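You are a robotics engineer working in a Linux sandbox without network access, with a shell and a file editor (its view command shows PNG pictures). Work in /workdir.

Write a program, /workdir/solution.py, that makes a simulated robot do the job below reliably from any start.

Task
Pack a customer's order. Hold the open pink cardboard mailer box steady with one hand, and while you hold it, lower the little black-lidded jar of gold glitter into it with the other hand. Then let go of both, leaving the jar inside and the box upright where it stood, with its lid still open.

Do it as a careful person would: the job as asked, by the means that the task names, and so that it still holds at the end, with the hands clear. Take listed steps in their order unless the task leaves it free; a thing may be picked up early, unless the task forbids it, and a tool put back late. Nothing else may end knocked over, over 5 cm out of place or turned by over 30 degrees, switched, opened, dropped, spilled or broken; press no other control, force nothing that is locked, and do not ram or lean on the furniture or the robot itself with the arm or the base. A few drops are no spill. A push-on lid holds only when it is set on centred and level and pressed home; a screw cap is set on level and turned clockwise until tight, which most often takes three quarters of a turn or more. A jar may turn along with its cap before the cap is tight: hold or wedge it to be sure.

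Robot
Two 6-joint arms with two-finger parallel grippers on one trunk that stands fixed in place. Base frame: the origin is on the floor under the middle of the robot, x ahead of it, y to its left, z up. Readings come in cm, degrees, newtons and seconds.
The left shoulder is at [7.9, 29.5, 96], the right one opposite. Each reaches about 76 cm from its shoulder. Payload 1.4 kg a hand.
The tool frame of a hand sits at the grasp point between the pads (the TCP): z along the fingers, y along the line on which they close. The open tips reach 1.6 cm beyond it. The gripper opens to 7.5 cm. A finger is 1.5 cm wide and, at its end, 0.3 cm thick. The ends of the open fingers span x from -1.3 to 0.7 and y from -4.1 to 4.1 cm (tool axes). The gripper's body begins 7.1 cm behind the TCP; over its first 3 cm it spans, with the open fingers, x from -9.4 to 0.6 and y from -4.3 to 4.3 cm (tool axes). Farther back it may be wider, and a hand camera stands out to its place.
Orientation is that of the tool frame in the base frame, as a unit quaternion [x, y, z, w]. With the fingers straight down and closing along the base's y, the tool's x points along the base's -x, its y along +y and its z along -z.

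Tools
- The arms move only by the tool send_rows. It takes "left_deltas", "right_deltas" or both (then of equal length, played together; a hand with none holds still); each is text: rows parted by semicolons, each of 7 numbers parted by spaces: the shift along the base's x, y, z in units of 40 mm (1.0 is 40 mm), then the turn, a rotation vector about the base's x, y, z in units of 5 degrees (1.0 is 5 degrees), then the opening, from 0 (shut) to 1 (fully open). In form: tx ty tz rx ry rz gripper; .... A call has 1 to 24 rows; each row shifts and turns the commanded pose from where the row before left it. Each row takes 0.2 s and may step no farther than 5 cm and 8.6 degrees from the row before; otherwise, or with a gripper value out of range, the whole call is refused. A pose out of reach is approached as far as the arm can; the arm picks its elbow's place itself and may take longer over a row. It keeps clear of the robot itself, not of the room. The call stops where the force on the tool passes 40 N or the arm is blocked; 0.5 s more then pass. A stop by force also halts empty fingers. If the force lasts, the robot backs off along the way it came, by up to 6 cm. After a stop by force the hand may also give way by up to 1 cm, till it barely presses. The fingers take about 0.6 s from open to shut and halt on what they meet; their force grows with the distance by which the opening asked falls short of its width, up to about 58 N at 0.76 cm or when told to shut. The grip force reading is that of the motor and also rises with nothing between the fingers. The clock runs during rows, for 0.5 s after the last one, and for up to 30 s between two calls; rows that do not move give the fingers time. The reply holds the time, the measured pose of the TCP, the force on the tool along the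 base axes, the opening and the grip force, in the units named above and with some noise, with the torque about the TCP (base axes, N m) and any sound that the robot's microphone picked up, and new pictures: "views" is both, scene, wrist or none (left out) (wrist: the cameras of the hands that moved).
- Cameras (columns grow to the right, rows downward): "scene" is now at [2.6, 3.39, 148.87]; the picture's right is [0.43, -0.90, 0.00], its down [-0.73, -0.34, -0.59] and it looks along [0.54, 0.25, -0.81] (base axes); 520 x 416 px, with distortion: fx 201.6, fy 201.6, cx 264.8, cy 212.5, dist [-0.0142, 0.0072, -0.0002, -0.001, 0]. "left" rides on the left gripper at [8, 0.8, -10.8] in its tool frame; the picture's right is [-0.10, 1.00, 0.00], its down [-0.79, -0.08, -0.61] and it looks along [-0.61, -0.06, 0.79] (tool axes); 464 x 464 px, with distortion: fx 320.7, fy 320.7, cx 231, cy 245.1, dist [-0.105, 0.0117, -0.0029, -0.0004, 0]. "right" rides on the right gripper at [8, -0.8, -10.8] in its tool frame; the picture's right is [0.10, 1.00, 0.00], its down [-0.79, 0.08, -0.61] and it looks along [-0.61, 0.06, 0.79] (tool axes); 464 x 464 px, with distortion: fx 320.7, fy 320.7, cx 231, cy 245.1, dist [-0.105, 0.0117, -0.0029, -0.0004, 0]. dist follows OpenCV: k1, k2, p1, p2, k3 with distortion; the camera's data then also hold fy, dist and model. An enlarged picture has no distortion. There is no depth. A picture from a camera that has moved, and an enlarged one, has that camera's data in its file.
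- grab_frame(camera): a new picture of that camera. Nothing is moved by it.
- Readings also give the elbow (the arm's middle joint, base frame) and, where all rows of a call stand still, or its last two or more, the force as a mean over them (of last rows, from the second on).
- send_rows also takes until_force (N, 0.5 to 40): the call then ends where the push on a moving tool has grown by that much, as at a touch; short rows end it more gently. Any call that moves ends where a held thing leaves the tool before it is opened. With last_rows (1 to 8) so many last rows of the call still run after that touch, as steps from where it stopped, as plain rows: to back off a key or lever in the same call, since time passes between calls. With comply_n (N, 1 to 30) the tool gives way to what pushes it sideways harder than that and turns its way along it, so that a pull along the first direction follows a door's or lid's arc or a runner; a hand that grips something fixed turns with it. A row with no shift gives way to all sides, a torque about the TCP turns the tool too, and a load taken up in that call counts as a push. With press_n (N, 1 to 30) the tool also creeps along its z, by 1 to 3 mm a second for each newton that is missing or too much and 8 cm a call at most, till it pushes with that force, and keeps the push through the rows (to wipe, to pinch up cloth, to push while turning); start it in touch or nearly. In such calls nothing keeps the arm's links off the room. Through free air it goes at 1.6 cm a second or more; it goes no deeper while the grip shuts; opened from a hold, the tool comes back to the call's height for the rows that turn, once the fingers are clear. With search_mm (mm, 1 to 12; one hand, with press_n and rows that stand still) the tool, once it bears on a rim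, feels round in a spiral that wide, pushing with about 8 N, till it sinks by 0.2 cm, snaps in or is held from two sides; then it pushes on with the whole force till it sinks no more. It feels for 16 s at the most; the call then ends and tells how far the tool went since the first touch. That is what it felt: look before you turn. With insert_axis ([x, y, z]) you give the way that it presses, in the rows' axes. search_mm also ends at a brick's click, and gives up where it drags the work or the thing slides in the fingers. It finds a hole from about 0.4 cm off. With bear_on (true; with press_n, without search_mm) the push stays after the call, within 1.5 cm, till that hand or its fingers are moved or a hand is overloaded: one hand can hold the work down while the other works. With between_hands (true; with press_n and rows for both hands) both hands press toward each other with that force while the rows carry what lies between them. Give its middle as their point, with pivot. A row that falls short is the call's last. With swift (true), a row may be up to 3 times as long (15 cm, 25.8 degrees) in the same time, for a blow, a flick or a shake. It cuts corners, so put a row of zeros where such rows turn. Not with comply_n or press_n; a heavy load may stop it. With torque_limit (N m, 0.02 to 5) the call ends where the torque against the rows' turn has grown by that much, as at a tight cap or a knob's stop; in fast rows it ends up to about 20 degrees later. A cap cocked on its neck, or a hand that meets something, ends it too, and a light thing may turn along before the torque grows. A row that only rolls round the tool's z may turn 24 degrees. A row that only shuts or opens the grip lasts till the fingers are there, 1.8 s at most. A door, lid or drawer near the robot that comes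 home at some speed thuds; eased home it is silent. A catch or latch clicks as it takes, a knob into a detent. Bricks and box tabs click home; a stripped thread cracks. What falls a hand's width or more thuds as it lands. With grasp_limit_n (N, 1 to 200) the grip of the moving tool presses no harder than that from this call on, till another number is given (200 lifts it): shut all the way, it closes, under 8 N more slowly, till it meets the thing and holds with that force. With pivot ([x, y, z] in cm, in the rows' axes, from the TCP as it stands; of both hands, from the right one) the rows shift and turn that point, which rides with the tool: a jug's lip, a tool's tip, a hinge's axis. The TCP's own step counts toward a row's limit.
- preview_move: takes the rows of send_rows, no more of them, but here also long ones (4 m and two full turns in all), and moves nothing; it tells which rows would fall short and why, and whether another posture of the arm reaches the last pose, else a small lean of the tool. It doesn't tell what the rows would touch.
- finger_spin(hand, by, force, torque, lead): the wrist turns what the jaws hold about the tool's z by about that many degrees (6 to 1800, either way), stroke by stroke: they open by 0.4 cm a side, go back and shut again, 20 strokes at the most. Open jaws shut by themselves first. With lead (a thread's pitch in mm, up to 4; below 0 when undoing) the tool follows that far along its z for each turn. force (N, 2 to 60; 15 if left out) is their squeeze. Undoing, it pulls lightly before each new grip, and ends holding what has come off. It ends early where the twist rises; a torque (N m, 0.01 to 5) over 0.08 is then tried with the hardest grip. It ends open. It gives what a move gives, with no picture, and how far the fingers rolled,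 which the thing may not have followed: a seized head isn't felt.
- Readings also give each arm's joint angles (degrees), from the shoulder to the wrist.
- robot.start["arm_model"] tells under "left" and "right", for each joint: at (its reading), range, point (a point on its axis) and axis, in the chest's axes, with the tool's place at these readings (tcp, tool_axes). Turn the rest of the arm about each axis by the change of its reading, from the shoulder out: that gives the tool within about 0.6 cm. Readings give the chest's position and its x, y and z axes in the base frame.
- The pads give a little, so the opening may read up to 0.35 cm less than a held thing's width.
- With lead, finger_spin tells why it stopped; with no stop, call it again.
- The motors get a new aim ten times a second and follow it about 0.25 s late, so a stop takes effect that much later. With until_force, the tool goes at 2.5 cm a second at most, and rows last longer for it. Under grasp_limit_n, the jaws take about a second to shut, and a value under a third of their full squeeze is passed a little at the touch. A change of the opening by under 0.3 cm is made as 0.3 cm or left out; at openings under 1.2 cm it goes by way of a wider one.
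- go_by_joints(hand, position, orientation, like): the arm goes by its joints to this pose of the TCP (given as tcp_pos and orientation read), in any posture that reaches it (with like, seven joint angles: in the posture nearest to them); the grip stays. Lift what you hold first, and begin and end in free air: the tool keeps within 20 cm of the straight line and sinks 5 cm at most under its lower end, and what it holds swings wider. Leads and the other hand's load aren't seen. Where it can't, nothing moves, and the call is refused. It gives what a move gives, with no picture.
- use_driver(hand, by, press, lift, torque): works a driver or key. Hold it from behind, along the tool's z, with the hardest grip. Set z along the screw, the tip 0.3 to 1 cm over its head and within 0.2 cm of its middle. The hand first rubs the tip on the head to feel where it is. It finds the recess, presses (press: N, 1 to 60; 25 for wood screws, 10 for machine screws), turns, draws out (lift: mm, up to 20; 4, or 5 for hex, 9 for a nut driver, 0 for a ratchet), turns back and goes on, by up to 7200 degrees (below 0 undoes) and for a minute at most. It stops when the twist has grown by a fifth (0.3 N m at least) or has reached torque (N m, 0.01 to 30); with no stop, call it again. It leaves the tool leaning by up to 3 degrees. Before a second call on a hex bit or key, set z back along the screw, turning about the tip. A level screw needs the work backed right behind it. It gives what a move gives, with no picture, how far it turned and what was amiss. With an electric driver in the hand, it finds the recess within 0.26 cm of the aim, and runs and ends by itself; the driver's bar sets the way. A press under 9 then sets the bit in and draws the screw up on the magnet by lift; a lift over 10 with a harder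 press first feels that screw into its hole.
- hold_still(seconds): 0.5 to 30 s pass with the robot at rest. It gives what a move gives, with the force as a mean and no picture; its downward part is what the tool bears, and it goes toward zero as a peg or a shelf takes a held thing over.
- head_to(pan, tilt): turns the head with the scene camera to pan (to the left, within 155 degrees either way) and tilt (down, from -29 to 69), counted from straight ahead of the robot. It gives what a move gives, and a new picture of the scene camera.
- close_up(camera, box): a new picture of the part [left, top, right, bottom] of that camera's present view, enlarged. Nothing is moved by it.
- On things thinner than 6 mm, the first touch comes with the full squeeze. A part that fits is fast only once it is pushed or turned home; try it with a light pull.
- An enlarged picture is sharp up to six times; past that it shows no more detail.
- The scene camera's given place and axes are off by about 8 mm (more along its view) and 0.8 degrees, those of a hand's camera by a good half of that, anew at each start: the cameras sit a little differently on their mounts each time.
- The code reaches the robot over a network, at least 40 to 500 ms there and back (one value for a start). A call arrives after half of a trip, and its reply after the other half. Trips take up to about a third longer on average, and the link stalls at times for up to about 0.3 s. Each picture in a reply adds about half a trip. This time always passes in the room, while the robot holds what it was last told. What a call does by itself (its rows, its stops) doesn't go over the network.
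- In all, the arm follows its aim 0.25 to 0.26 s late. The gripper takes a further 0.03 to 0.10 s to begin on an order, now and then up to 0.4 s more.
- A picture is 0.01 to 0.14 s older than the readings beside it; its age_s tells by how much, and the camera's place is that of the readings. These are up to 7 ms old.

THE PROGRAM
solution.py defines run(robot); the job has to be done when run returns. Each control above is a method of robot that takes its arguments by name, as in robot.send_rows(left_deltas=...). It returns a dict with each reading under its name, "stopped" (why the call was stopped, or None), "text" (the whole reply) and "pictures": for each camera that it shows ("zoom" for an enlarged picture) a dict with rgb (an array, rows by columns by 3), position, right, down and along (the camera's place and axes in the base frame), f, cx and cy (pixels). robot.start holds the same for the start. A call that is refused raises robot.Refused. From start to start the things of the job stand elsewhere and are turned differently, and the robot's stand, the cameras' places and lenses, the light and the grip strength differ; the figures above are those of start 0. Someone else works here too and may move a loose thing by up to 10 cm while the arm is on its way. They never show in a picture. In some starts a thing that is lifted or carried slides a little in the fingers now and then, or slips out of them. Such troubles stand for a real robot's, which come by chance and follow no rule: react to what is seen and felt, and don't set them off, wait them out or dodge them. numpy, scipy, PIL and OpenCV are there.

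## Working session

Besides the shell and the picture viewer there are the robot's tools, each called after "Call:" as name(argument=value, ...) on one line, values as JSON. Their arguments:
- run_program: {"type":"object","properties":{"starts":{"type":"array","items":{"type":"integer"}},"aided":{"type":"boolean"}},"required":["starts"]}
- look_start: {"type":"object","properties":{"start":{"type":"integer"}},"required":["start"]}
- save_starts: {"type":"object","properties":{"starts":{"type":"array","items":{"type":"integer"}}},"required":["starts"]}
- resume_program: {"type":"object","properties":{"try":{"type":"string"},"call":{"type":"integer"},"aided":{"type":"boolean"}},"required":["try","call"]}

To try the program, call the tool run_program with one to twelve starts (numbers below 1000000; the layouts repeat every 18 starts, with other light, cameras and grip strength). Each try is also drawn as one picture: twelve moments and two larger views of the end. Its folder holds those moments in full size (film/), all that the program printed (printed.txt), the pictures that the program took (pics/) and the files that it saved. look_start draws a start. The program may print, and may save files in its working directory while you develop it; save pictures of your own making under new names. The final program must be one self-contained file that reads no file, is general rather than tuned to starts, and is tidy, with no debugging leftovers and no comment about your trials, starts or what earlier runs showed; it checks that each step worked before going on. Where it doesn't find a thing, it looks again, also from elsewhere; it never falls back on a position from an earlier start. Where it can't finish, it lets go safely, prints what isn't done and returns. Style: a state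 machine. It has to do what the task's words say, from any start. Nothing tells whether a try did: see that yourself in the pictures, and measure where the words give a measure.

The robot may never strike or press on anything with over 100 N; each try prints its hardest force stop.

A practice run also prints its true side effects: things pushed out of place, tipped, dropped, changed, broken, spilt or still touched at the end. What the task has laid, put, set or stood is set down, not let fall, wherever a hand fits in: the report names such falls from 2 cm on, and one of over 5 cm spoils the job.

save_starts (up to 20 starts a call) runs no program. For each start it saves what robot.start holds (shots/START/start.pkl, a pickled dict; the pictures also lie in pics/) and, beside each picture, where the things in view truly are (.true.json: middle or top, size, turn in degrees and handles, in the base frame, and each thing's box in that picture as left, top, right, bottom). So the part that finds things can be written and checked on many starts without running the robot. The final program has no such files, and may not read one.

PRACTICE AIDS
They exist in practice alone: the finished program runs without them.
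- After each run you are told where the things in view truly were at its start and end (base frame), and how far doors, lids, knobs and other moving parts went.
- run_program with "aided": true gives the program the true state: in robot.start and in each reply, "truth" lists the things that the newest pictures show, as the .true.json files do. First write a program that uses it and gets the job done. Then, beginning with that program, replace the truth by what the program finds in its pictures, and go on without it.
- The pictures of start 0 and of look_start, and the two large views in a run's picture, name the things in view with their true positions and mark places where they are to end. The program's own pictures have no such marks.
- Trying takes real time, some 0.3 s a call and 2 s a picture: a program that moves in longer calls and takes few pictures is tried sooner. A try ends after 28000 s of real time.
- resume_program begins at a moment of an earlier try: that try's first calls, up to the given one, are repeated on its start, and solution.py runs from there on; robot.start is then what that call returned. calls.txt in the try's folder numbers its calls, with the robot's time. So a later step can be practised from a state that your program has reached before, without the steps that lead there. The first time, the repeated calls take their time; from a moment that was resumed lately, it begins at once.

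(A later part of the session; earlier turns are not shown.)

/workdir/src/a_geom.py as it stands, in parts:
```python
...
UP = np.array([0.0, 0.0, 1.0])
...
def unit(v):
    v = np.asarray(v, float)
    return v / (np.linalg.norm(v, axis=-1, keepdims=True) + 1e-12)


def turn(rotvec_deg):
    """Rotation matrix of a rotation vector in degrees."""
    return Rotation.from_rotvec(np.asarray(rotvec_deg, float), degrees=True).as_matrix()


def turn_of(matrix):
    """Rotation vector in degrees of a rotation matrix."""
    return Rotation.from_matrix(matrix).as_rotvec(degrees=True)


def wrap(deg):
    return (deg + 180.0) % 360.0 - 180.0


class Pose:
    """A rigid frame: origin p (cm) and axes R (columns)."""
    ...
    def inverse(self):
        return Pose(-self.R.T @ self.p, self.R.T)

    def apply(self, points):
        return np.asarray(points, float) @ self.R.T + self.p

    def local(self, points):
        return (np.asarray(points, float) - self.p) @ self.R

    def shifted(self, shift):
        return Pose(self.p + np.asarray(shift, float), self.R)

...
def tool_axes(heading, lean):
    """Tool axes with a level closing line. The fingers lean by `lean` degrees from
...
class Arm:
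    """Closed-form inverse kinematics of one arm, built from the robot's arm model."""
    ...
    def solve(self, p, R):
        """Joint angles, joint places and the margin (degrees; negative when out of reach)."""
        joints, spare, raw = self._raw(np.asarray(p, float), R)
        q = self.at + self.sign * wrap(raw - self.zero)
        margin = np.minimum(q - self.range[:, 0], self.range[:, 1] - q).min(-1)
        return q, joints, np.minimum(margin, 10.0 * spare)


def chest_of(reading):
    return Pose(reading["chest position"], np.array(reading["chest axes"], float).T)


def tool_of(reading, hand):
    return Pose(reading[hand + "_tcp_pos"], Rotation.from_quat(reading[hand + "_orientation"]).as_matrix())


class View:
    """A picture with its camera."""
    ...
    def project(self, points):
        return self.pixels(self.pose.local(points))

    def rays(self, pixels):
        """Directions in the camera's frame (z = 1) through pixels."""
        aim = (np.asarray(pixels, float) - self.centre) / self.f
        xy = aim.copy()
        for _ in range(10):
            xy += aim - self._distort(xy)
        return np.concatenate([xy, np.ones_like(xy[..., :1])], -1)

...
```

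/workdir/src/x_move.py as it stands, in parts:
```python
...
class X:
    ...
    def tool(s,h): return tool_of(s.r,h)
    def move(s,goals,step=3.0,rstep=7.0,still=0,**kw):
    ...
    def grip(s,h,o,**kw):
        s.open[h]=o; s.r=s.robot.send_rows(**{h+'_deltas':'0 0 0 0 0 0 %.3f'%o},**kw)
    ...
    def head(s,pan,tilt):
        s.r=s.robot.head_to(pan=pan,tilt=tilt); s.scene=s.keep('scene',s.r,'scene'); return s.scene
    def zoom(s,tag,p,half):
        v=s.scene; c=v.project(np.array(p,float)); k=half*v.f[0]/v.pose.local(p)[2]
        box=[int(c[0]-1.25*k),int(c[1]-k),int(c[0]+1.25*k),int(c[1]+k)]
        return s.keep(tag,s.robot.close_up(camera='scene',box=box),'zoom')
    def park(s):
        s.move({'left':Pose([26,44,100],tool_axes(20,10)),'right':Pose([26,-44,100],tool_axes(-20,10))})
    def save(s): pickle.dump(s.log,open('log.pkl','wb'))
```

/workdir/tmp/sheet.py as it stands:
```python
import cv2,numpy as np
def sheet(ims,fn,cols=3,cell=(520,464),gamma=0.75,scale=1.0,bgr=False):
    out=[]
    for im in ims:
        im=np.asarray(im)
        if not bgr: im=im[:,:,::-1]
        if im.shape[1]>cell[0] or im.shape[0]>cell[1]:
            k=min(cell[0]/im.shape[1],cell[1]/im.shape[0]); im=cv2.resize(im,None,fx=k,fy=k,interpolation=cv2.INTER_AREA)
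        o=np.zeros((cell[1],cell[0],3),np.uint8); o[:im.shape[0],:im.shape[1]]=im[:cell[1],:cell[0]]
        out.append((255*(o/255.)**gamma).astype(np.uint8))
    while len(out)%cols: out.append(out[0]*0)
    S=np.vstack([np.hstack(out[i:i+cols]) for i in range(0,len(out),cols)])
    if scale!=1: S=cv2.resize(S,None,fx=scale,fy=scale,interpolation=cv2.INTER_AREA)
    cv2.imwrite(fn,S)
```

View /workdir/tmp/a.png

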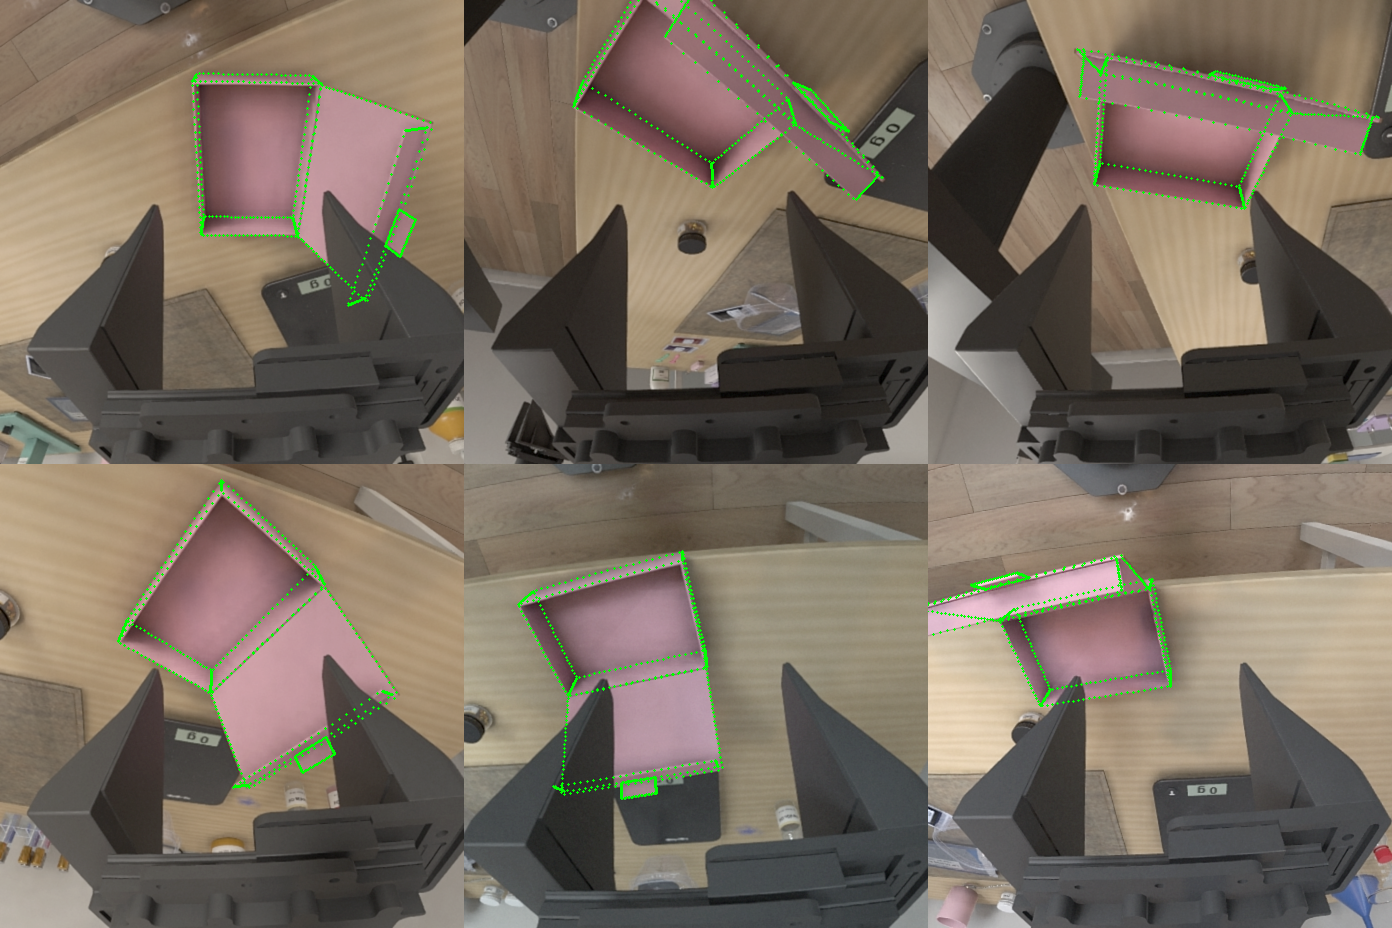

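```bash
cd /workdir; cat > tmp/t5.py <<'EOF'
import sys,pickle,json; sys.path.insert(0,'/workdir/src')
from a_geom import *
from sheet import sheet
np.set_printoptions(precision=2,suppress=True,linewidth=200)
ims=[];res=[]
for h in ('left','right'):
  for s in range(18):
    d=pickle.load(open(f'/workdir/shots/{s}/start.pkl','rb')); v=View(d['pictures'][h]); T=tool_of(d,h)
    g=cv2.GaussianBlur(v.rgb.astype(np.float32),(0,0),.7); lum=g[...,0]
    tips=[]
    for sy in (-1,1):
        c=v.project(T.apply([0.3,sy*3.9,1.6])); x0,y0=(c-[35,30]).astype(int)
        w=lum[y0:y0+70,x0:x0+70]; lo=np.percentile(w,10); hi=np.median(w[:10])
        m=w<(lo+hi)/2; lab,n=ndimage.label(m); k=np.bincount(lab[-1][lab[-1]>0]).argmax(); ys,xs=np.where(lab==k); top=ys.min()
        p=np.array([xs[ys<=top+2].mean()+x0,top-.5+y0]); tips.append(p)
        if s in (0,3,5,16): ims.append(cv2.resize(v.rgb[int(p[1])-10:int(p[1])+60,int(p[0])-35:int(p[0])+35],None,fx=4,fy=4,interpolation=cv2.INTER_CUBIC))
    r=v.rays(np.array(tips))@(T.inverse()@v.pose).R.T; c=(T.inverse()@v.pose).p
    # both tips share x,z and are 7.8 apart
    A=np.c_[-r[0],r[1]]; t=np.linalg.lstsq(A,[0,7.8,0],rcond=None)[0]; P=c+t[:,None]*r
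    print(h,s,np.ravel(tips),P.mean(0),A@t-[0,7.8,0]); res.append(P.mean(0))
res=np.array(res); print(np.median(res[:18],0),np.median(res[18:],0),res.mean(0),res.std(0))
sheet(ims,'/workdir/tmp/a.png',cols=8,cell=(280,280),scale=.7)
EOF
python3 tmp/t5.py
```

```text
left 0 [138.8  214.5  322.71 197.5 ] [ 1.16 -0.05  0.86] [ 0.05 -0.    0.03]
left 1 [142.8 204.5 319.  190.5] [0.98 0.04 1.64] [-0.05 -0.   -0.03]
left 2 [120.   188.5  327.32 190.5 ] [ 2.38 -0.1  -0.12] [-0.66 -0.07 -0.35]
left 3 [147.   209.5  308.71 196.5 ] [ 0.08 -0.33  2.92] [-0.03 -0.   -0.02]
left 4 [154.  220.5 333.  203.5] [0.55 0.53 1.05] [ 0.08 -0.    0.05]
left 5 [151.  211.5 327.5 196.5] [0.93 0.35 1.43] [ 0.01 -0.    0.01]
left 6 [177.47 225.5  335.83 210.5 ] [-0.71  1.04  2.44] [ 0.08 -0.    0.05]
left 7 [138.68 218.5  315.33 203.5 ] [ 0.78 -0.1   1.23] [ 0.01 -0.    0.  ]
left 8 [177.85 206.5  321.59 204.5 ] [-0.83  0.92  4.26] [-0.46 -0.04 -0.27]
left 9 [146.  187.5 317.5 197.5] [1.08 0.08 2.  ] [-0.95 -0.15 -0.52]
left 10 [139.68 208.5  327.18 193.5 ] [1.34 0.21 0.78] [-0.03 -0.   -0.02]
left 11 [138.9 215.5 322.  199.5] [1.13 0.04 0.89] [ 0.02 -0.    0.01]
left 12 [148.41 211.5  315.82 198.5 ] [0.43 0.13 2.09] [-0.05 -0.   -0.03]
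left 13 [152.  219.5 316.8 202.5] [0.05 0.07 2.08] [ 0.13 -0.    0.08]
left 14 [158.41 211.5  325.71 196.5 ] [0.44 0.39 2.11] [ 0.03 -0.    0.02]
left 15 [139.2  205.5  314.32 192.5 ] [ 1.16 -0.09  1.66] [-0.07 -0.   -0.04]
left 16 [152.71 205.5  327.5  189.5 ] [1.09 0.44 1.72] [ 0.04 -0.    0.02]
left 17 [144.41 205.5  314.59 190.5 ] [ 0.87 -0.19  2.06] [ 0.03 -0.    0.01]
right 0 [138.41 192.5  314.   207.5 ] [ 0.94 -0.21  1.64] [-0. -0. -0.]
right 1 [141.8 209.5 322.2 224.5] [0.66 0.09 0.86] [-0. -0. -0.]
right 2 [147.41 209.5  319.39 223.5 ] [0.32 0.17 1.44] [ 0.02 -0.    0.01]
right 3 [150.41 196.5  313.   211.5 ] [0.25 0.07 2.51] [-0.06 -0.   -0.03]
right 4 [146.2 202.5 312.  216.5] [ 0.31 -0.04  2.12] [-0.01 -0.   -0.  ]
right 5 [141.  200.5 326.  215.5] [1.02 0.08 0.78] [ 0.03 -0.    0.02]
right 6 [148.9  188.5  318.53 203.5 ] [0.89 0.17 2.2 ] [-0.02 -0.   -0.01]
right 7 [153.   197.5  319.62 210.5 ] [0.44 0.23 2.21] [ 0.04 -0.    0.03]
right 8 [140.89 196.5  326.59 211.5 ] [1.18 0.02 0.86] [ 0.01 -0.    0.01]
right 9 [140.71 191.5  313.1  205.5 ] [ 0.97 -0.19  1.9 ] [ 0.04 -0.    0.02]
right 10 [135.29 200.5  313.11 214.5 ] [ 0.87 -0.35  1.3 ] [ 0.03 -0.    0.02]
right 11 [143.68 203.5  319.27 218.5 ] [0.53 0.02 1.34] [-0.02 -0.   -0.01]
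right 12 [141.9 209.5 281.5 219.5] [-1.57 -0.93  4.38] [ 0.05 -0.    0.03]
right 13 [145.9 199.5 321.7 215.5] [0.78 0.21 1.39] [-0.05 -0.   -0.03]
right 14 [148.29 215.5  322.81 229.5 ] [0.17 0.34 1.11] [ 0.01 -0.    0.01]
right 15 [145.41 194.5  325.5  210.5 ] [1.02 0.12 1.28] [-0.02 -0.   -0.01]
right 16 [140.25 189.5  346.64 192.5 ] [ 2.31  0.37 -0.06] [ 0.5  -0.04  0.27]
right 17 [152.29 207.5  324.37 221.5 ] [0.34 0.45 1.5 ] [ 0.01 -0.    0.01]
[0.9  0.07 1.69] [0.72 0.08 1.41] [0.68 0.11 1.66] [0.73 0.34 0.92]
```

View /workdir/tmp/a.png

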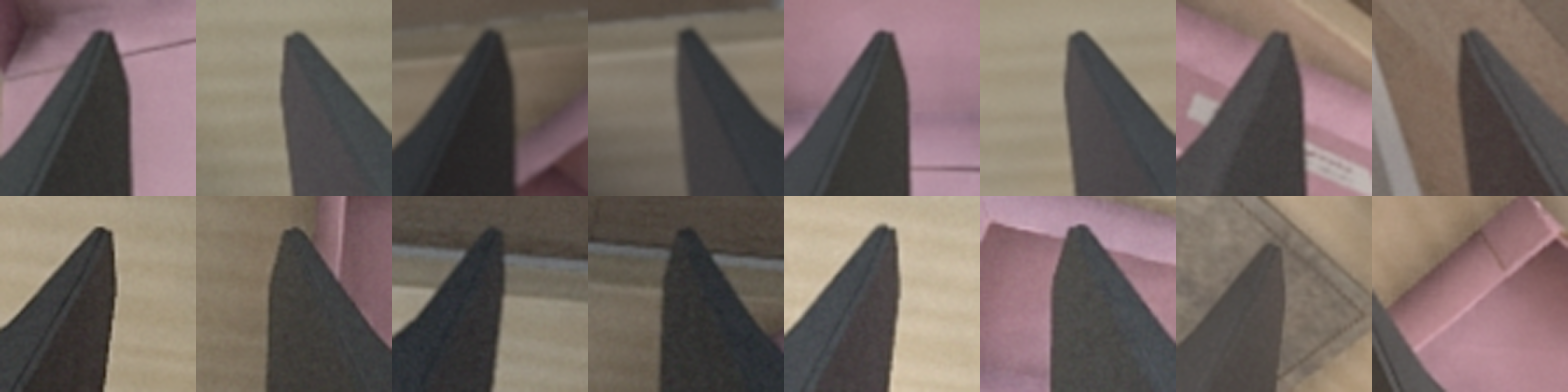

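```bash
cd /workdir; cat > tmp/t6.py <<'EOF'
import sys,pickle,json; sys.path.insert(0,'/workdir/src')
from a_geom import *
from sheet import sheet
ims=[]
for n in ['010_right','028_right','029_right']:
    im=cv2.imread(f'/workdir/runs/002_start0/pics/{n}.png')[164:464]
    im=cv2.resize((255*(im/255.)**.55).astype(np.uint8),None,fx=2,fy=2,interpolation=cv2.INTER_CUBIC)
    ims.append(im)
L=pickle.load(open('/workdir/runs/003_start2/log.pkl','rb'))
l=[l for l in L if l['tag']=='hand_side'][0]; v=View(l['pic']); T=tool_of(l['r'],'right')
im=cv2.resize((255*(v.rgb[:,:,::-1]/255.)**.6).astype(np.uint8),None,fx=1.44,fy=1.44,interpolation=cv2.INTER_CUBIC)
def ln(a,b,c): cv2.line(im,*[tuple((v.project(T.apply(p))*1.44).astype(int)) for p in (a,b)],c,1)
for sy in (-1,1): ln([.7,sy*3.9,1.6],[.7,sy*3.9,-7.1],(0,255,0))
ln([-4.4,0,0],[-4.4,0,-24],(0,0,255)); ln([8,-.8,-10.8],[-4.4,0,-10.8],(255,0,0))
for sy in (-1,1): ln([.6,sy*4.3,-7.1],[-9.4,sy*4.3,-7.1],(0,255,255))
ims.append(im)
sheet(ims,'/workdir/tmp/a.png',cols=2,cell=(928,600),gamma=1,bgr=True)
EOF
python3 tmp/t6.py
```

```text
(no output)
```

View /workdir/tmp/a.png

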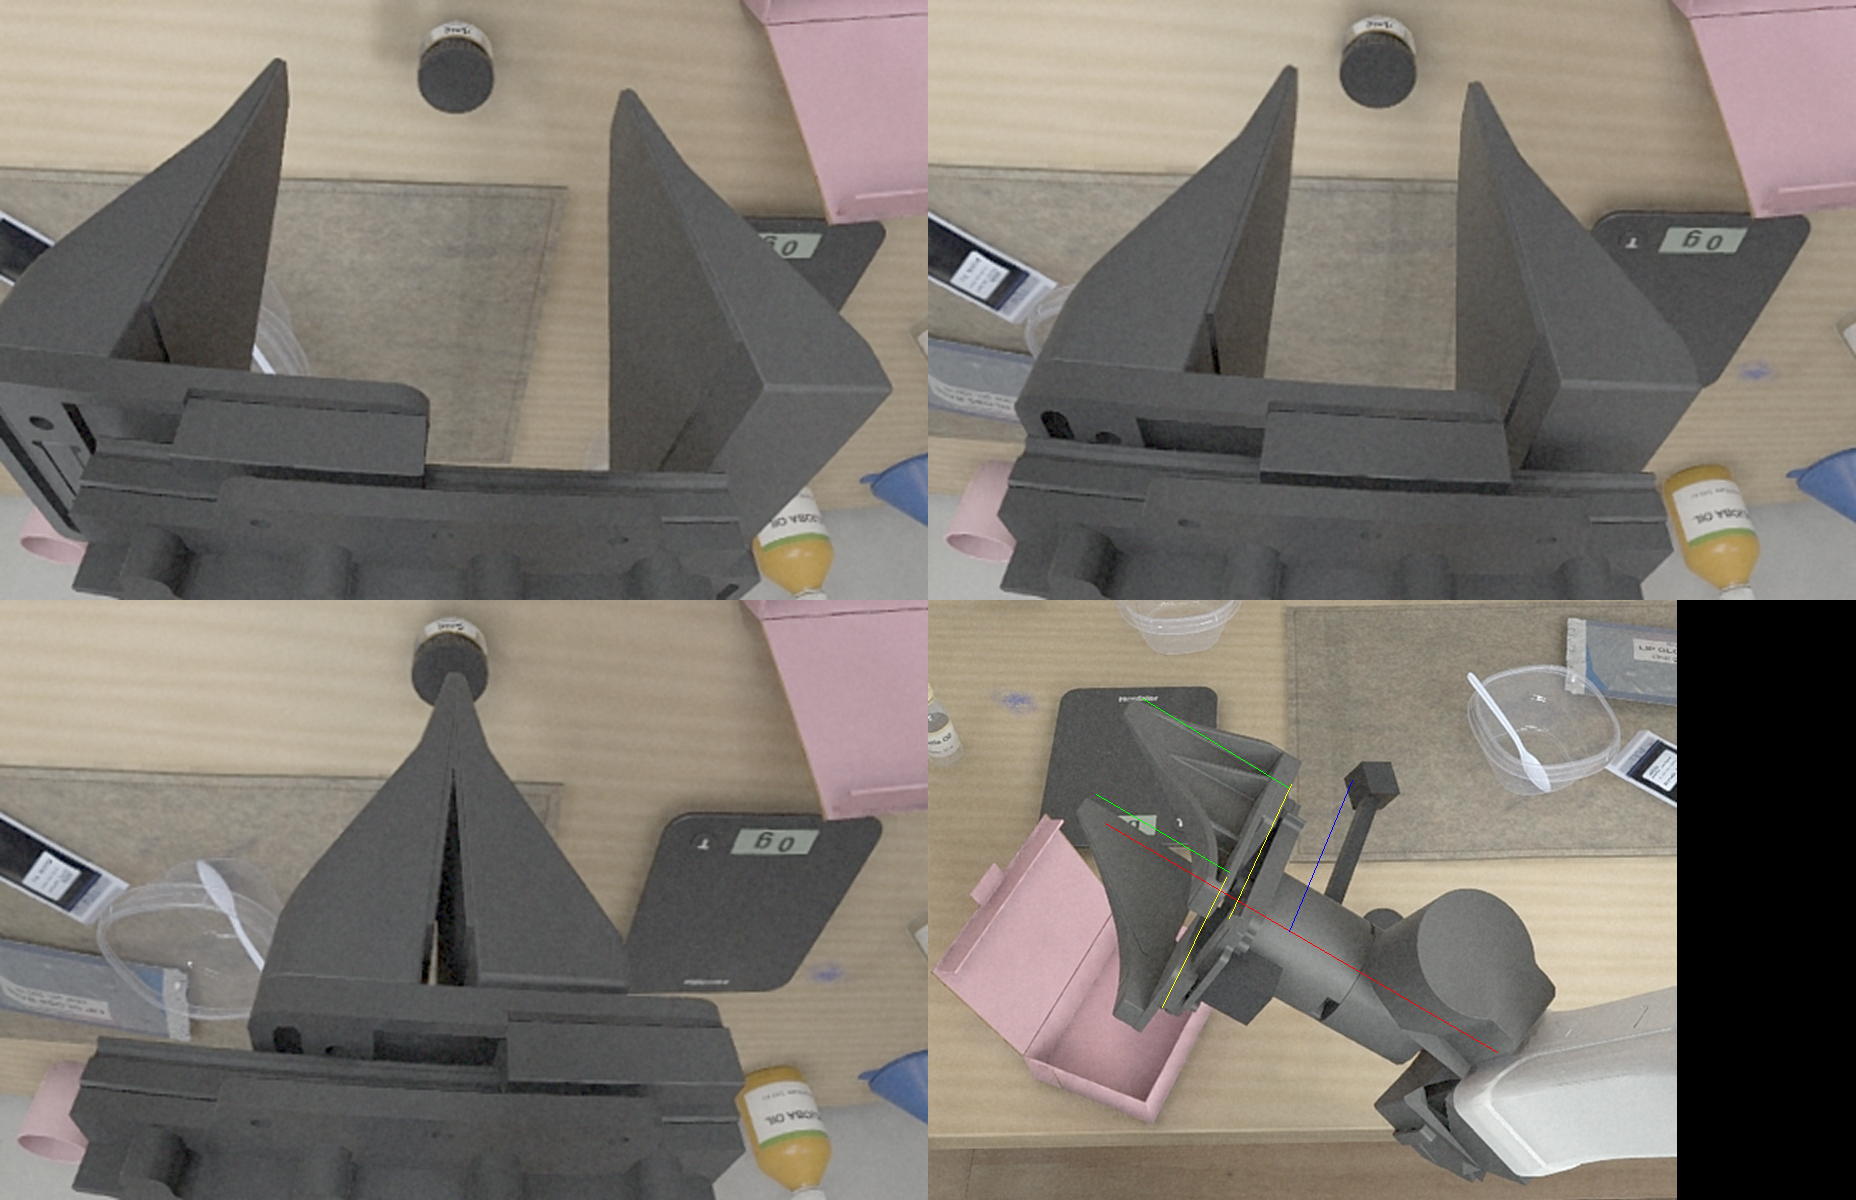

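```bash
cd /workdir; cat > tmp/t7.py <<'EOF'
import sys,pickle,json; sys.path.insert(0,'/workdir/src')
from a_geom import *
np.set_printoptions(precision=2,suppress=True,linewidth=200)
d=pickle.load(open(f'/workdir/shots/0/start.pkl','rb')); v=View(d['pictures']['right']); T=tool_of(d,'right'); C=T.inverse()@v.pose
c=C.p-(np.array([.94,-.21,1.64])-[.7,0,1.6])
def ray(p): return unit(v.rays(np.array([(p[0]+.5)/2-.5,(p[1]+.5)/2-.5+164]))@C.R.T)
def tri(ps,sy):
    A=np.zeros((3,3));b=np.zeros(3)
    for p,o in zip(ps,(3.75,1.905,0)):
        if p is None: continue
        r=ray(p); M=np.eye(3)-np.outer(r,r); A+=M; b+=M@(c-[0,sy*o,0])
    return np.linalg.solve(A,b)
for n,ps,sy in [('tip',[(627,90),(547,82),(462,75)],1),('kink',[(686,163),(596,157),(490,150)],1),('A',[(862,338),(750,335),(622,330)],1),('B',[(891,388),(774,386),None],1),('base',[(765,385),(633,383),(478,380)],1),
   ('tip',[(278,58),(362,65),(450,74)],-1),('kink',[(215,125),(312,135),(418,145)],-1),('A',[None,(150,280),(283,305)],-1)]:
    print(n,sy,tri(ps,sy))
for p,sy in [((611,122),1),((610,200),1),((610,300),1),((610,470),1),((287,95),-1),((277,200),-1),((252,370),-1),((680,210),1),((742,340),1),((220,170),-1),((148,302),-1)]:
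    r=ray(p); print(p,c+r*(sy*3.75-c[1])/r[1])
EOF
python3 tmp/t7.py
```

```text
tip 1 [0.61 0.15 1.65]
kink 1 [ 0.8   0.67 -1.28]
A 1 [ 0.7   2.39 -5.18]
B 1 [ 0.58  2.53 -5.97]
base 1 [ 0.94  0.33 -6.22]
tip -1 [ 0.71 -0.12  1.54]
kink -1 [ 0.71 -0.69 -1.16]
A -1 [ 0.67 -2.32 -4.97]
(611, 122) [-0.3   3.75  1.67]
(610, 200) [-1.49  3.75  0.25]
(610, 300) [-2.82  3.75 -1.58]
(610, 470) [-4.8   3.75 -4.5 ]
(287, 95) [-0.26 -3.75  1.62]
(277, 200) [-2.01 -3.75  0.01]
(252, 370) [-3.93 -3.75 -3.15]
(680, 210) [ 1.03  3.75 -2.9 ]
(742, 340) [ 1.3   3.75 -5.74]
(220, 170) [ 1.15 -3.75 -2.9 ]
(148, 302) [ 1.42 -3.75 -5.82]
```

```bash
cd /workdir
cat > src/b_shapes.py <<'EOF'


# ---------------------------------------------------------------- shapes (cm)

TABLE_Z = 76.0
BOX_DEPTH, BOX_WIDTH, BOX_RIM, BOX_FLOOR = 5.47, 8.0, 3.9, 0.2   # half depth, half width, heights
LID_OPEN = 115.0
JAR_RADIUS, JAR_HEIGHT, JAR_CAP = 2.1, 3.5, 0.8
FULL_OPENING = 7.5


def box_plates(lid_angle=LID_OPEN):
    """The box as rectangles: four walls, floor, lid, tuck flap and tab. Its frame lies in the
    middle of its underside, with x toward the front wall and y along the hinge."""
    a = np.radians(lid_angle)
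    along, inward = np.array([np.cos(a), 0, np.sin(a)]), np.array([np.sin(a), 0, -np.cos(a)])
    hinge = np.array([-5.44, 0.0, 4.0])

    def strip(start, end, half):
        side = np.array([0.0, half, 0.0])
        return [start - side, start + side, end + side, end - side]

    floor = np.array([[1, 1, 0], [-1, 1, 0], [-1, -1, 0], [1, -1, 0]]) * [BOX_DEPTH, BOX_WIDTH, 0]
    walls = [[p, q, q + BOX_RIM * UP, p + BOX_RIM * UP] for p, q in zip(floor, np.roll(floor, -1, 0))]
    return np.array(walls + [floor, strip(hinge, hinge + 11.1 * along, 7.91),
                             strip(hinge + 10.8 * along, hinge + 10.8 * along + 2.1 * inward, 7.59),
                             strip(hinge + 10.8 * along, hinge + 12.3 * along, 1.66)])


def upright(x, y, yaw):
    """The pose of a thing standing on the table."""
    return Pose([x, y, TABLE_Z], turn([0, 0, yaw]))


def hand_spheres(opening):
    """Spheres (x, y, z, radius; tool frame) that cover a hand."""
    spheres = []
    for z, back, thickness in ((1.2, -0.7, 0.5), (0.2, -1.9, 0.7), (-1.0, -3.3, 1.0), (-2.3, -4.8, 1.4),
                               (-3.9, -6.6, 2.0), (-5.8, -9.4, 2.6)):
        r = thickness / 2
        count = int(np.ceil((0.8 - back - thickness) / (1.0 + r))) + 1
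        spheres += [(x, side * (opening / 2 + r), z, r)
                    for x in np.linspace(back + r, 0.8 - r, count) for side in (-1, 1)]
    spheres += [(x, y, -8.4, 2.0) for x in (-7.8, -4.4, -1.0) for y in (-3.0, 0.0, 3.0)]
    spheres += [(-4.4, 0, z, 3.1) for z in (-11.5, -14.0, -16.6)] + [(-8.4, 0, -11.5, 2.0)]
    spheres += [(x, 0, -12.2, 1.0) for x in (0.0, 2.0, 4.0, 6.0)] + [(8.6, 0, -11.6, 2.2)]
    return np.array(spheres)


def jar_spheres():
    """Spheres that cover an upright jar, about its middle."""
    a = np.radians(np.arange(0, 360, 45))
    return np.array([((JAR_RADIUS - 0.5) * np.cos(t), (JAR_RADIUS - 0.5) * np.sin(t), z, 0.6)
                     for t in a for z in (0.55 - JAR_HEIGHT / 2, JAR_HEIGHT / 2 - 0.55)])
EOF
cat > tmp/plan0.py <<'EOF'
import sys,pickle,json,time
exec(open('/workdir/src/a_geom.py').read()); exec(open('/workdir/src/b_shapes.py').read())
np.set_printoptions(precision=1,suppress=True,linewidth=200)
def bodies(arm,p,R,opening,jar=False):
    q,j,m=arm.solve(p,R); S=hand_spheres(opening)
    c=p[:,None]+np.einsum('kij,nj->kni',R,S[:,:3]); r=S[:,3]+np.minimum(.04*np.linalg.norm(S[:,:3],axis=1),.6)
    sh,el,pj,wr=j.transpose(1,0,2); side=np.cross(UP,unit((wr-sh)*[1,1,0])); top=np.cross(unit(wr-pj),side)
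    links=[wr+4.5*top,pj+2*top]+[pj+(el-pj)*t for t in (.15,.35,.55,.75)]
    c=np.concatenate([c,np.stack(links,1)],1); r=np.r_[r,4.2,4.8,4.2,4.2,4.5,5]
    if jar:
        J=jar_spheres(); c=np.concatenate([c,p[:,None]+J[:,:3]],1); r=np.r_[r,J[:,3]]
    return c,r,m
def boxgap(c,r,B):
    l=B.local(c); best=np.full(c.shape[:2],99.)
    for i,P in enumerate(box_plates()):
        if i==4: continue
        e=np.array([P[1]-P[0],P[3]-P[0]]); n=np.linalg.norm(e,axis=1); ax=np.r_[e/n[:,None],[unit(np.cross(*e))]]
        d=np.maximum(abs((l-P.mean(0))@ax.T)-[n[0]/2,n[1]/2,.1],0); best=np.minimum(best,np.linalg.norm(d,axis=-1))
    return (best-r).min(1)
def tablegap(c,r): return np.where(r>1,c[...,2]-r-TABLE_Z,9).min(1)
def plan(arms,B,J,holder,packer,verbose=True):
    H=[]
    for w,(mid,dirn,span) in enumerate([([BOX_DEPTH-.08,0],90,5.5),([0,BOX_WIDTH-.08],0,3),([0,-BOX_WIDTH+.08],0,3)]):
        for s in np.linspace(-span,span,5):
            for f in (0,180):
                for ln in range(-40,41,10):
                    pt=np.r_[np.array(mid)+s*np.array([np.cos(np.radians(dirn)),np.sin(np.radians(dirn))]),3.0]
                    H.append([*B.apply(pt),wrap(B.yaw+dirn+f),ln,w,s])
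    H=np.array(H); R=tool_axes(H[:,3],H[:,4]); sc=np.full(len(H),9.)
    for back in (0,3,6,9):
        c,r,m=bodies(arms[holder],H[:,:3]-back*R[...,2],R,4.0); sc=np.minimum.reduce([sc,boxgap(c,r,B)+.3,tablegap(c,r),m/4])
    H=H[sc>.8];R=R[sc>.8]; hs=sc[sc>.8]
    if not len(H): return None
    hc,hr,_=bodies(arms[holder],H[:,:3],R,.2)
    leans=np.arange(-30,46,5); heads=np.arange(-180,180,10)
    g=np.array([[*J,78.1,h,l] for l in leans for h in heads]); R=tool_axes(g[:,3],g[:,4]); sc=np.full(len(g),9.)
    for back in (0,4,8):
        c,r,m=bodies(arms[packer],g[:,:3]-back*R[...,2],R,7.5); sc=np.minimum.reduce([sc,boxgap(c,r,B),tablegap(c,r)+.5,m/4])
    ps=sc.reshape(len(leans),-1).max(1)
    P=np.array([[*B.apply([u,v,2.3]),h,l,u,v,s] for l,s in zip(leans,ps) if s>.5 for h in heads for u in (-1.2,0,1.2) for v in (-4,-2,0,2,4)])
    if not len(P): return None
    R=tool_axes(P[:,3],P[:,4]); k=np.minimum(arms[packer].solve(P[:,:3],R)[2],arms[packer].solve(P[:,:3]+6*UP,R)[2])>3; P=P[k];R=R[k]; sc=P[:,7].copy()
    if not len(P): return None
    for up in (6,3,0):
        c,r,m=bodies(arms[packer],P[:,:3]+up*UP,R,5.4,True); sc=np.minimum.reduce([sc,boxgap(c,r,B)+.3,tablegap(c,r)+.5,m/4])
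    k=sc>.7; P=P[k];c=c[k];sc=sc[k]
    if not len(P): return None
    o=np.argsort(-sc)[:400]; P=P[o];c=c[o];sc=sc[o]
    best=None; cf=(c.reshape(-1,3)-B.p).astype(np.float32); c2=(cf**2).sum(1)
    for i in range(len(H)):
        h=(hc[i]-B.p).astype(np.float32); d=np.sqrt(np.maximum(c2[:,None]+(h**2).sum(1)-2*cf@h.T,0))-hr.astype(np.float32)
        gap=(d.min(1).reshape(len(P),-1)-r).min(1); tot=np.minimum(np.minimum(sc,hs[i]),gap/2)+.02*gap-.003*abs(P[:,4]); k=tot.argmax()
        if best is None or tot[k]>best[0]: best=(tot[k],H[i,3:],P[k,3:],hs[i],sc[k],gap[k])
    return best
d0=pickle.load(open('/workdir/shots/0/start.pkl','rb'))
arms={h:Arm(d0['arm_model'][h],chest_of(d0)) for h in ('left','right')}
LAY=[]
for s in range(18):
    T={}
    for c in ['scene','left','right']:
        for o in json.load(open(f'/workdir/shots/{s}/pics/000_{c}.true.json'))['things']: T[o['name']]=o
    LAY.append((*T['mailer box']['centre'][:2],T['mailer box']['yaw'],*T['glitter jar']['centre'][:2]))
json.dump(LAY,open('/workdir/tmp/layouts.json','w'))
for s,(x,y,yaw,jx,jy) in enumerate(LAY):
    for hp in (('left','right'),('right','left')):
        t=time.time(); b=plan(arms,upright(x,y,yaw),(jx,jy),*hp)
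        print(s,hp[0][0],None if b is None else ('%.2f'%b[0],b[1],b[2],np.array(b[3:])),'%.1fs'%(time.time()-t))
EOF
python3 tmp/plan0.py | sed 's/array//g'
```

```text
0 l ('1.02', ([ 8. , 40. ,  2. , -1.5]), ([100. ,  40. ,   0. ,   4. ,   3.2]), ([2. , 1.1, 2.8])) 0.6s
0 r ('1.09', ([ 8. , 30. ,  1. , -1.5]), ([-80. ,  40. ,   0. ,  -4. ,   3.2]), ([1.7, 1.2, 2.7])) 0.7s
1 l ('0.99', ([-35.,  40.,   2.,   0.]), ([60. , 35. ,  0. ,  4. ,  2.3]), ([2. , 1.1, 2.1])) 0.4s
1 r None 0.1s
2 l ('-0.41', ([67., 20.,  1.,  0.]), ([10. , 45. , -1.2, -2. ,  1.9]), ([ 1.4,  0.7, -0.5])) 0.4s
2 r ('1.05', ([67. , 40. ,  1. , -1.5]), ([-20. ,  40. ,   0. ,  -4. ,   3.2]), ([2. , 1.1, 2.5])) 0.6s
3 l ('-1.03', ([34. , 20. ,  0. ,  2.8]), ([30. , 45. ,  0. , -4. ,  1.9]), ([ 2. ,  0.7, -1.7])) 0.1s
3 r None 0.1s
4 l ('0.07', ([-69. ,  30. ,   0. ,   5.5]), ([110. ,  45. ,   0. ,  -4. ,   1.9]), ([1. , 0.9, 0.4])) 0.2s
4 r None 0.0s
5 l ('1.13', ([-9. , 30. ,  2. , -1.5]), ([80. , 40. ,  0. ,  4. ,  1.8]), ([1.7, 1.2, 2.7])) 0.4s
5 r None 0.1s
6 l None 0.1s
6 r None 0.0s
7 l None 0.0s
7 r None 0.0s
8 l ('-0.11', ([-64. ,  30. ,   0. ,   5.5]), ([100. ,  35. ,   0. ,  -4. ,   4.4]), ([ 1. ,  0.7, -0. ])) 0.2s
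8 r None 0.0s
9 l ('0.07', ([-99. ,  30. ,   0. ,   5.5]), ([80. , 45. ,  0. , -4. ,  1.9]), ([1. , 0.9, 0.4])) 0.6s
9 r ('0.11', ([81. , 30. ,  0. , -5.5]), ([-70. ,  45. ,   1.2,   2. ,   1.9]), ([1. , 0.7, 0.5])) 0.2s
10 l ('-0.84', ([22. , 10. ,  0. ,  2.8]), ([20. , 30. ,  0. , -4. ,  4.8]), ([ 2. ,  1.3, -1.4])) 0.3s
10 r ('-0.34', ([112. ,  40. ,   2. ,   1.5]), ([-120. ,   40. ,    1.2,    2. ,    3.2]), ([ 1.8,  0.8, -0.4])) 0.2s
11 l ('-0.33', ([40. , 40. ,  2. ,  1.5]), ([70. , 45. , -1.2,  2. ,  1.9]), ([ 1.8,  1. , -0.4])) 0.2s
11 r ('1.09', ([40. , 40. ,  1. , -1.5]), ([-50. ,  40. ,   0. ,  -4. ,   3.2]), ([2. , 1.2, 2.7])) 0.3s
12 l ('-0.11', ([-84. ,  30. ,   0. ,   5.5]), ([100. ,  45. ,   0. ,  -4. ,   1.9]), ([1. , 0.7, 0.1])) 0.7s
12 r ('0.18', ([96. , 30. ,  0. , -5.5]), ([-80. ,  45. ,   0. ,   4. ,   1.4]), ([1. , 0.7, 0.6])) 0.3s
13 l ('1.13', ([-9. , 30. ,  2. , -1.5]), ([80. , 40. ,  0. ,  4. ,  3.2]), ([1.7, 1.2, 2.7])) 0.2s
13 r ('1.06', ([-9. , 40. ,  1. , -1.5]), ([-100. ,   40. ,    0. ,   -4. ,    3.2]), ([2. , 1.1, 2.7])) 0.5s
14 l ('-0.24', ([ 6. , 40. ,  2. ,  1.5]), ([60. , 45. , -1.2,  2. ,  1.9]), ([ 1.8,  0.8, -0.2])) 0.1s
14 r ('1.01', ([ 6. , 40. ,  1. , -1.5]), ([-80. ,  40. ,   0. ,  -4. ,   1.7]), ([2. , 1.1, 2.4])) 0.3s
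15 l ('-0.52', ([80. , 10. ,  2. ,  1.5]), ([80. , 30. ,  1.2,  2. ,  4.8]), ([ 1. ,  2. , -0.8])) 0.3s
15 r ('1.09', ([80. , 40. ,  1. ,  1.5]), ([-10. ,  40. ,   0. ,  -4. ,   3.2]), ([1.8, 1.2, 2.3])) 0.4s
16 l None 0.0s
16 r None 0.1s
17 l ('-0.84', ([70. , 10. ,  0. ,  2.8]), ([60. , 40. ,  0. , -2. ,  3.2]), ([ 1. ,  0.7, -1.4])) 0.1s
17 r ('-0.26', ([70. , 40. ,  0. , -2.8]), ([-80. ,  45. ,   1.2,   2. ,   1.9]), ([ 1.2,  0.7, -0.2])) 0.1s
```

```bash
cd /workdir; cat > tmp/e3.py <<'EOF'
def rows_to(x,h,g):
    T=x.tool(h); return ' '.join('%.4f'%v for v in np.r_[(g.p-T.p)/4,turn_of(g.R@T.R.T)/5,x.open[h]])
def run(robot):
    x=X(robot); x.park(); x.head(0,50)
    cam=x.scene.pose.p
    for tag,mode in [('side',0),('top',1)]:
        mid=np.array([42,-2,106.]); v=unit(mid-cam); z=unit(np.cross(v,np.cross([0.15,1,0],v)))
        if mode==0: y=-v; R=np.column_stack([np.cross(y,z),y,z])
        else: R=np.column_stack([v,np.cross(z,v),z])
        g=Pose(mid-R@[-2,0,-11],R); print(x.arms['right'].solve(g.p,g.R)[::2])
        x.move({'right':Pose([40,-12,106],tool_axes(45,70))})
        x.move({'right':g}); x.move({'right':g})
        x.zoom('hand_'+tag,mid,15)
    x.move({'right':Pose([40,-12,106],tool_axes(45,70))}); x.park()
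    # self collision probing
    L=Pose([42,8,92],tool_axes(-45,35)); x.move({'left':L.shifted([-4,8,6])}); x.grip('left',0.03); x.move({'left':L})
    x.grip('right',0.6); out=[]
    for hd,ln in [(45,35),(20,20),(90,35),(0,35)]:
        S=Pose([40,-20,92],tool_axes(hd,ln)); x.move({'right':S})
        for tgt in ([42,8,92],[48,10,91],[36,8,91]):
            g=Pose(tgt,S.R); n=24; T=x.tool('right')
            row=' '.join('%.4f'%v for v in np.r_[(g.p-T.p)/4/n,turn_of(g.R@T.R.T)/5/n,.6])
            r=robot.preview_move(right_deltas=';'.join([row]*n)); print(hd,ln,tgt,r['text'])
            out.append((x.tool('left').p,x.tool('left').R,T.p,g.p,g.R,r['text']))
    pickle.dump(out,open('probe.pkl','wb'))
    x.save()
EOF
cat src/a_geom.py src/x_move.py tmp/e3.py > solution.py
```

```text
(no output)
```

Call:
run_program(starts=[14], aided=true)

```text
start 14: the program ran to its end; ended at 41 s after 32 calls; force stops 0; side effects: none; picture: runs/004_start14/film.png
truly, at the start (base frame, cm): mailer box middle [55.1, 12.1, 78.0], turned -174.0 degrees; glitter jar middle [54.0, -3.0, 77.6], turned -90.0 degrees; lid middle [54.0, -3.0, 79.1], turned -90.0 degrees; mailer lid middle [63.1, 12.9, 85.9], turned to 115.0 degrees (shut 0.0, open 115.0)
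truly, at the end (base frame, cm): mailer box middle [55.1, 12.1, 78.0], turned -174.0 degrees; glitter jar middle [54.0, -3.0, 77.6], turned -90.0 degrees; lid middle [54.0, -3.0, 79.1], turned -90.0 degrees; mailer lid middle [63.1, 12.9, 85.9], turned to 115.0 degrees (shut 0.0, open 115.0); plastic spoon middle [76.3, -16.9, 80.5], turned -137.0 degrees; mixing tub middle [76.0, -20.0, 79.9], turned -76.0 degrees; pigment pouch middle [73.9, -34.0, 76.8], turned -42.0 degrees; kitchen scale middle [76.0, 21.0, 76.9], turned -90.0 degrees; blue pouch zip middle [76.7, -30.9, 76.8], turned to -0.0 degrees (shut 0.0, open 70.0)
truly, parts that move: mailer lid turns from 0 (shut) to 115 (open) degrees: 115 at the start, 115 to 115 on the way, 115 at the end; blue pouch zip turns from 0 (shut) to 70 (open) degrees: -0 at the start, -0 to -0 on the way, -0 at the end
right hand would fall short: row 16, 17, 18, 19, 20, 21, 22, 23, 24 (row 16: the arm would meet the other arm; short by 0.5 cm and 0.0 degrees; no clear posture reaches the last pose from here; it does with the tool turned by [27.0, 10.0, 10.0] degrees about the base axes)
20 20 [48, 10, 91] right hand would fall short: row 18, 19, 20, 21, 22, 23, 24 (row 18: the arm would meet the other arm; short by 0.3 cm and 0.0 degrees; no clear posture reaches the last pose from here)
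20 20 [36, 8, 91] right hand would fall short: row 17, 18, 19, 20, 21, 22, 23, 24 (row 17: the arm would meet the other arm; short by 0.7 cm and 0.0 degrees; no clear posture reaches the last pose from here; it does with the tool turned by [26.0, -13.0, 7.0] degrees about the base axes)
right err [-0.1   0.21 -0.07] [-0.69 -0.05 -0.1 ] F [-0.7, -1.0, -2.0] None
90 35 [42, 8, 92] right hand would fall short: row 22, 23, 24 (row 22: the arm would meet the other arm; short by 0.4 cm and 0.0 degrees; no clear posture reaches the last pose from here; it does with the tool turned by [11.0, 9.0, 6.0] degrees about the base axes)
90 35 [48, 10, 91] right hand would fall short: row 23, 24 (row 23: the arm would meet the other arm; short by 0.3 cm and 0.0 degrees; no clear posture reaches the last pose from here; it does with the tool turned by [15.0, 0.0, 0.0] degrees about the base axes)
90 35 [36, 8, 91] right hand would fall short: row 22, 23, 24 (row 22: the arm would meet the other arm; short by 0.7 cm and 0.0 degrees; no clear posture reaches the last pose from here; it does with the tool turned by [11.0, 9.0, 6.0] degrees about the base axes)
right err [ 0.1  -0.34 -0.1 ] [-0.14 -0.02  0.07] F [-3.1, -2.8, -2.1] None
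0 35 [42, 8, 92] right hand would fall short: row 17, 18, 19, 20, 21, 22, 23, 24 (row 17: the arm would meet the other arm; short by 0.6 cm and 0.0 degrees; no clear posture reaches the last pose from here; it does with the tool turned by [17.0, -21.0, 12.0] degrees about the base axes)
0 35 [48, 10, 91] right hand would fall short: row 15, 16, 17, 18, 19, 20, 21, 22, 23, 24 (row 15: the arm would meet the other arm; short by 0.5 cm and 0.0 degrees; no clear posture reaches the last pose from here)
0 35 [36, 8, 91] right hand would fall short: row 18, 19, 20, 21, 22, 23, 24 (row 18: the arm would meet the other arm; short by 0.3 cm and 0.0 degrees; no clear posture reaches the last pose from here; it does with the tool turned by [25.0, 0.0, 17.0] degrees about the base axes)
```

```bash
cd /workdir; cat > tmp/t8.py <<'EOF'
import sys,pickle,json,re
exec(open('/workdir/src/a_geom.py').read()); exec(open('/workdir/src/b_shapes.py').read())
from sheet import sheet
np.set_printoptions(precision=1,suppress=True,linewidth=200)
L=pickle.load(open('/workdir/runs/004_start14/log.pkl','rb')); ims=[]
for l in L[1:3]:
    v=View(l['pic']); T=tool_of(l['r'],'right'); K=1.8
    im=cv2.resize((255*(v.rgb[:,:,::-1]/255.)**.6).astype(np.uint8),None,fx=K,fy=K,interpolation=cv2.INTER_CUBIC)
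    def px(p): return tuple((v.project(T.apply(p))*K).astype(int))
    side=l['tag']=='hand_side'
    for a in range(-14,13,2):
        for z in range(-30,4,2):
            p=[a,0,z] if side else [-4.4,a,z]
            cv2.circle(im,px(p),2 if (a%10 or z%10) else 4,(0,255,0) if (a%10 and z%10) else (0,0,255),-1)
    for sy in (-1,1): cv2.circle(im,px([.7,sy*3.9,1.6]),5,(255,0,0),1)
    cv2.circle(im,px([8,-.8,-10.8]),5,(255,255,0),1)
    ims.append(im)
sheet(ims,'/workdir/tmp/a.png',cols=2,cell=(940,755),gamma=1,bgr=True)
src=open('/workdir/tmp/plan0.py').read(); exec(src[src.index('def bodies'):src.index('def boxgap')])
d0=pickle.load(open('/workdir/shots/0/start.pkl','rb')); arms={h:Arm(d0['arm_model'][h],chest_of(d0)) for h in ('left','right')}
for lp,lR,p0,p1,R,t in pickle.load(open('/workdir/runs/004_start14/probe.pkl','rb')):
    m=re.search(r'\(row (\d+): (.*?); short by ([\d.]+)',t); n=int(m[1]); p=p0+(p1-p0)*n/24-unit(p1-p0)*float(m[3])
    a,ra,_=bodies(arms['left'],lp[None],lR[None],.2); b,rb,_=bodies(arms['right'],p[None],R[None],4.5)
    d=np.linalg.norm(a[0][:,None]-b[0],axis=-1)-ra[:,None]-rb; i,j=np.unravel_index(d.argmin(),d.shape)
    print(m[2],'%.2f'%d.min(),(a[0,i]-lp)@lR,ra[i].round(1),(b[0,j]-p)@R,rb[j].round(1))
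EOF
python3 tmp/t8.py
```

```text
the arm would meet the other arm -3.75 [-7.8 -3.  -8.4] 2.5 [-7.8  3.  -8.4] 2.5
the arm would meet the other arm -3.14 [-8.1 -1.4 -5.8] 1.7 [-4.4  3.  -8.4] 2.4
the arm would meet the other arm -2.91 [-7.8 -3.  -8.4] 2.5 [-7.8 -3.  -8.4] 2.5
the arm would meet the other arm -1.66 [-8.1 -1.4 -5.8] 1.7 [-7.8  3.  -8.4] 2.5
the arm would meet the other arm -2.58 [-8.1  1.4 -5.8] 1.7 [-4.4  3.  -8.4] 2.4
the arm would meet the other arm -2.86 [-7.8 -3.  -8.4] 2.5 [-7.8  3.  -8.4] 2.5
the arm would meet the other arm -3.51 [-7.8 -3.  -8.4] 2.5 [ -4.4  -0.  -11.5] 3.6
the arm would meet the other arm -3.58 [-6.2  1.4 -5.8] 1.6 [-4.4  3.  -8.4] 2.4
the arm would meet the other arm -3.94 [-4.4 -3.  -8.4] 2.4 [-7.8 -3.  -8.4] 2.5
the arm would meet the other arm -1.78 [-7.8 -3.  -8.4] 2.5 [-7.8  3.  -8.4] 2.5
the arm would meet the other arm -0.53 [-8.1 -1.4 -5.8] 1.7 [-4.4  3.  -8.4] 2.4
the arm would meet the other arm -2.03 [-7.8 -3.  -8.4] 2.5 [-7.8  3.  -8.4] 2.5
```

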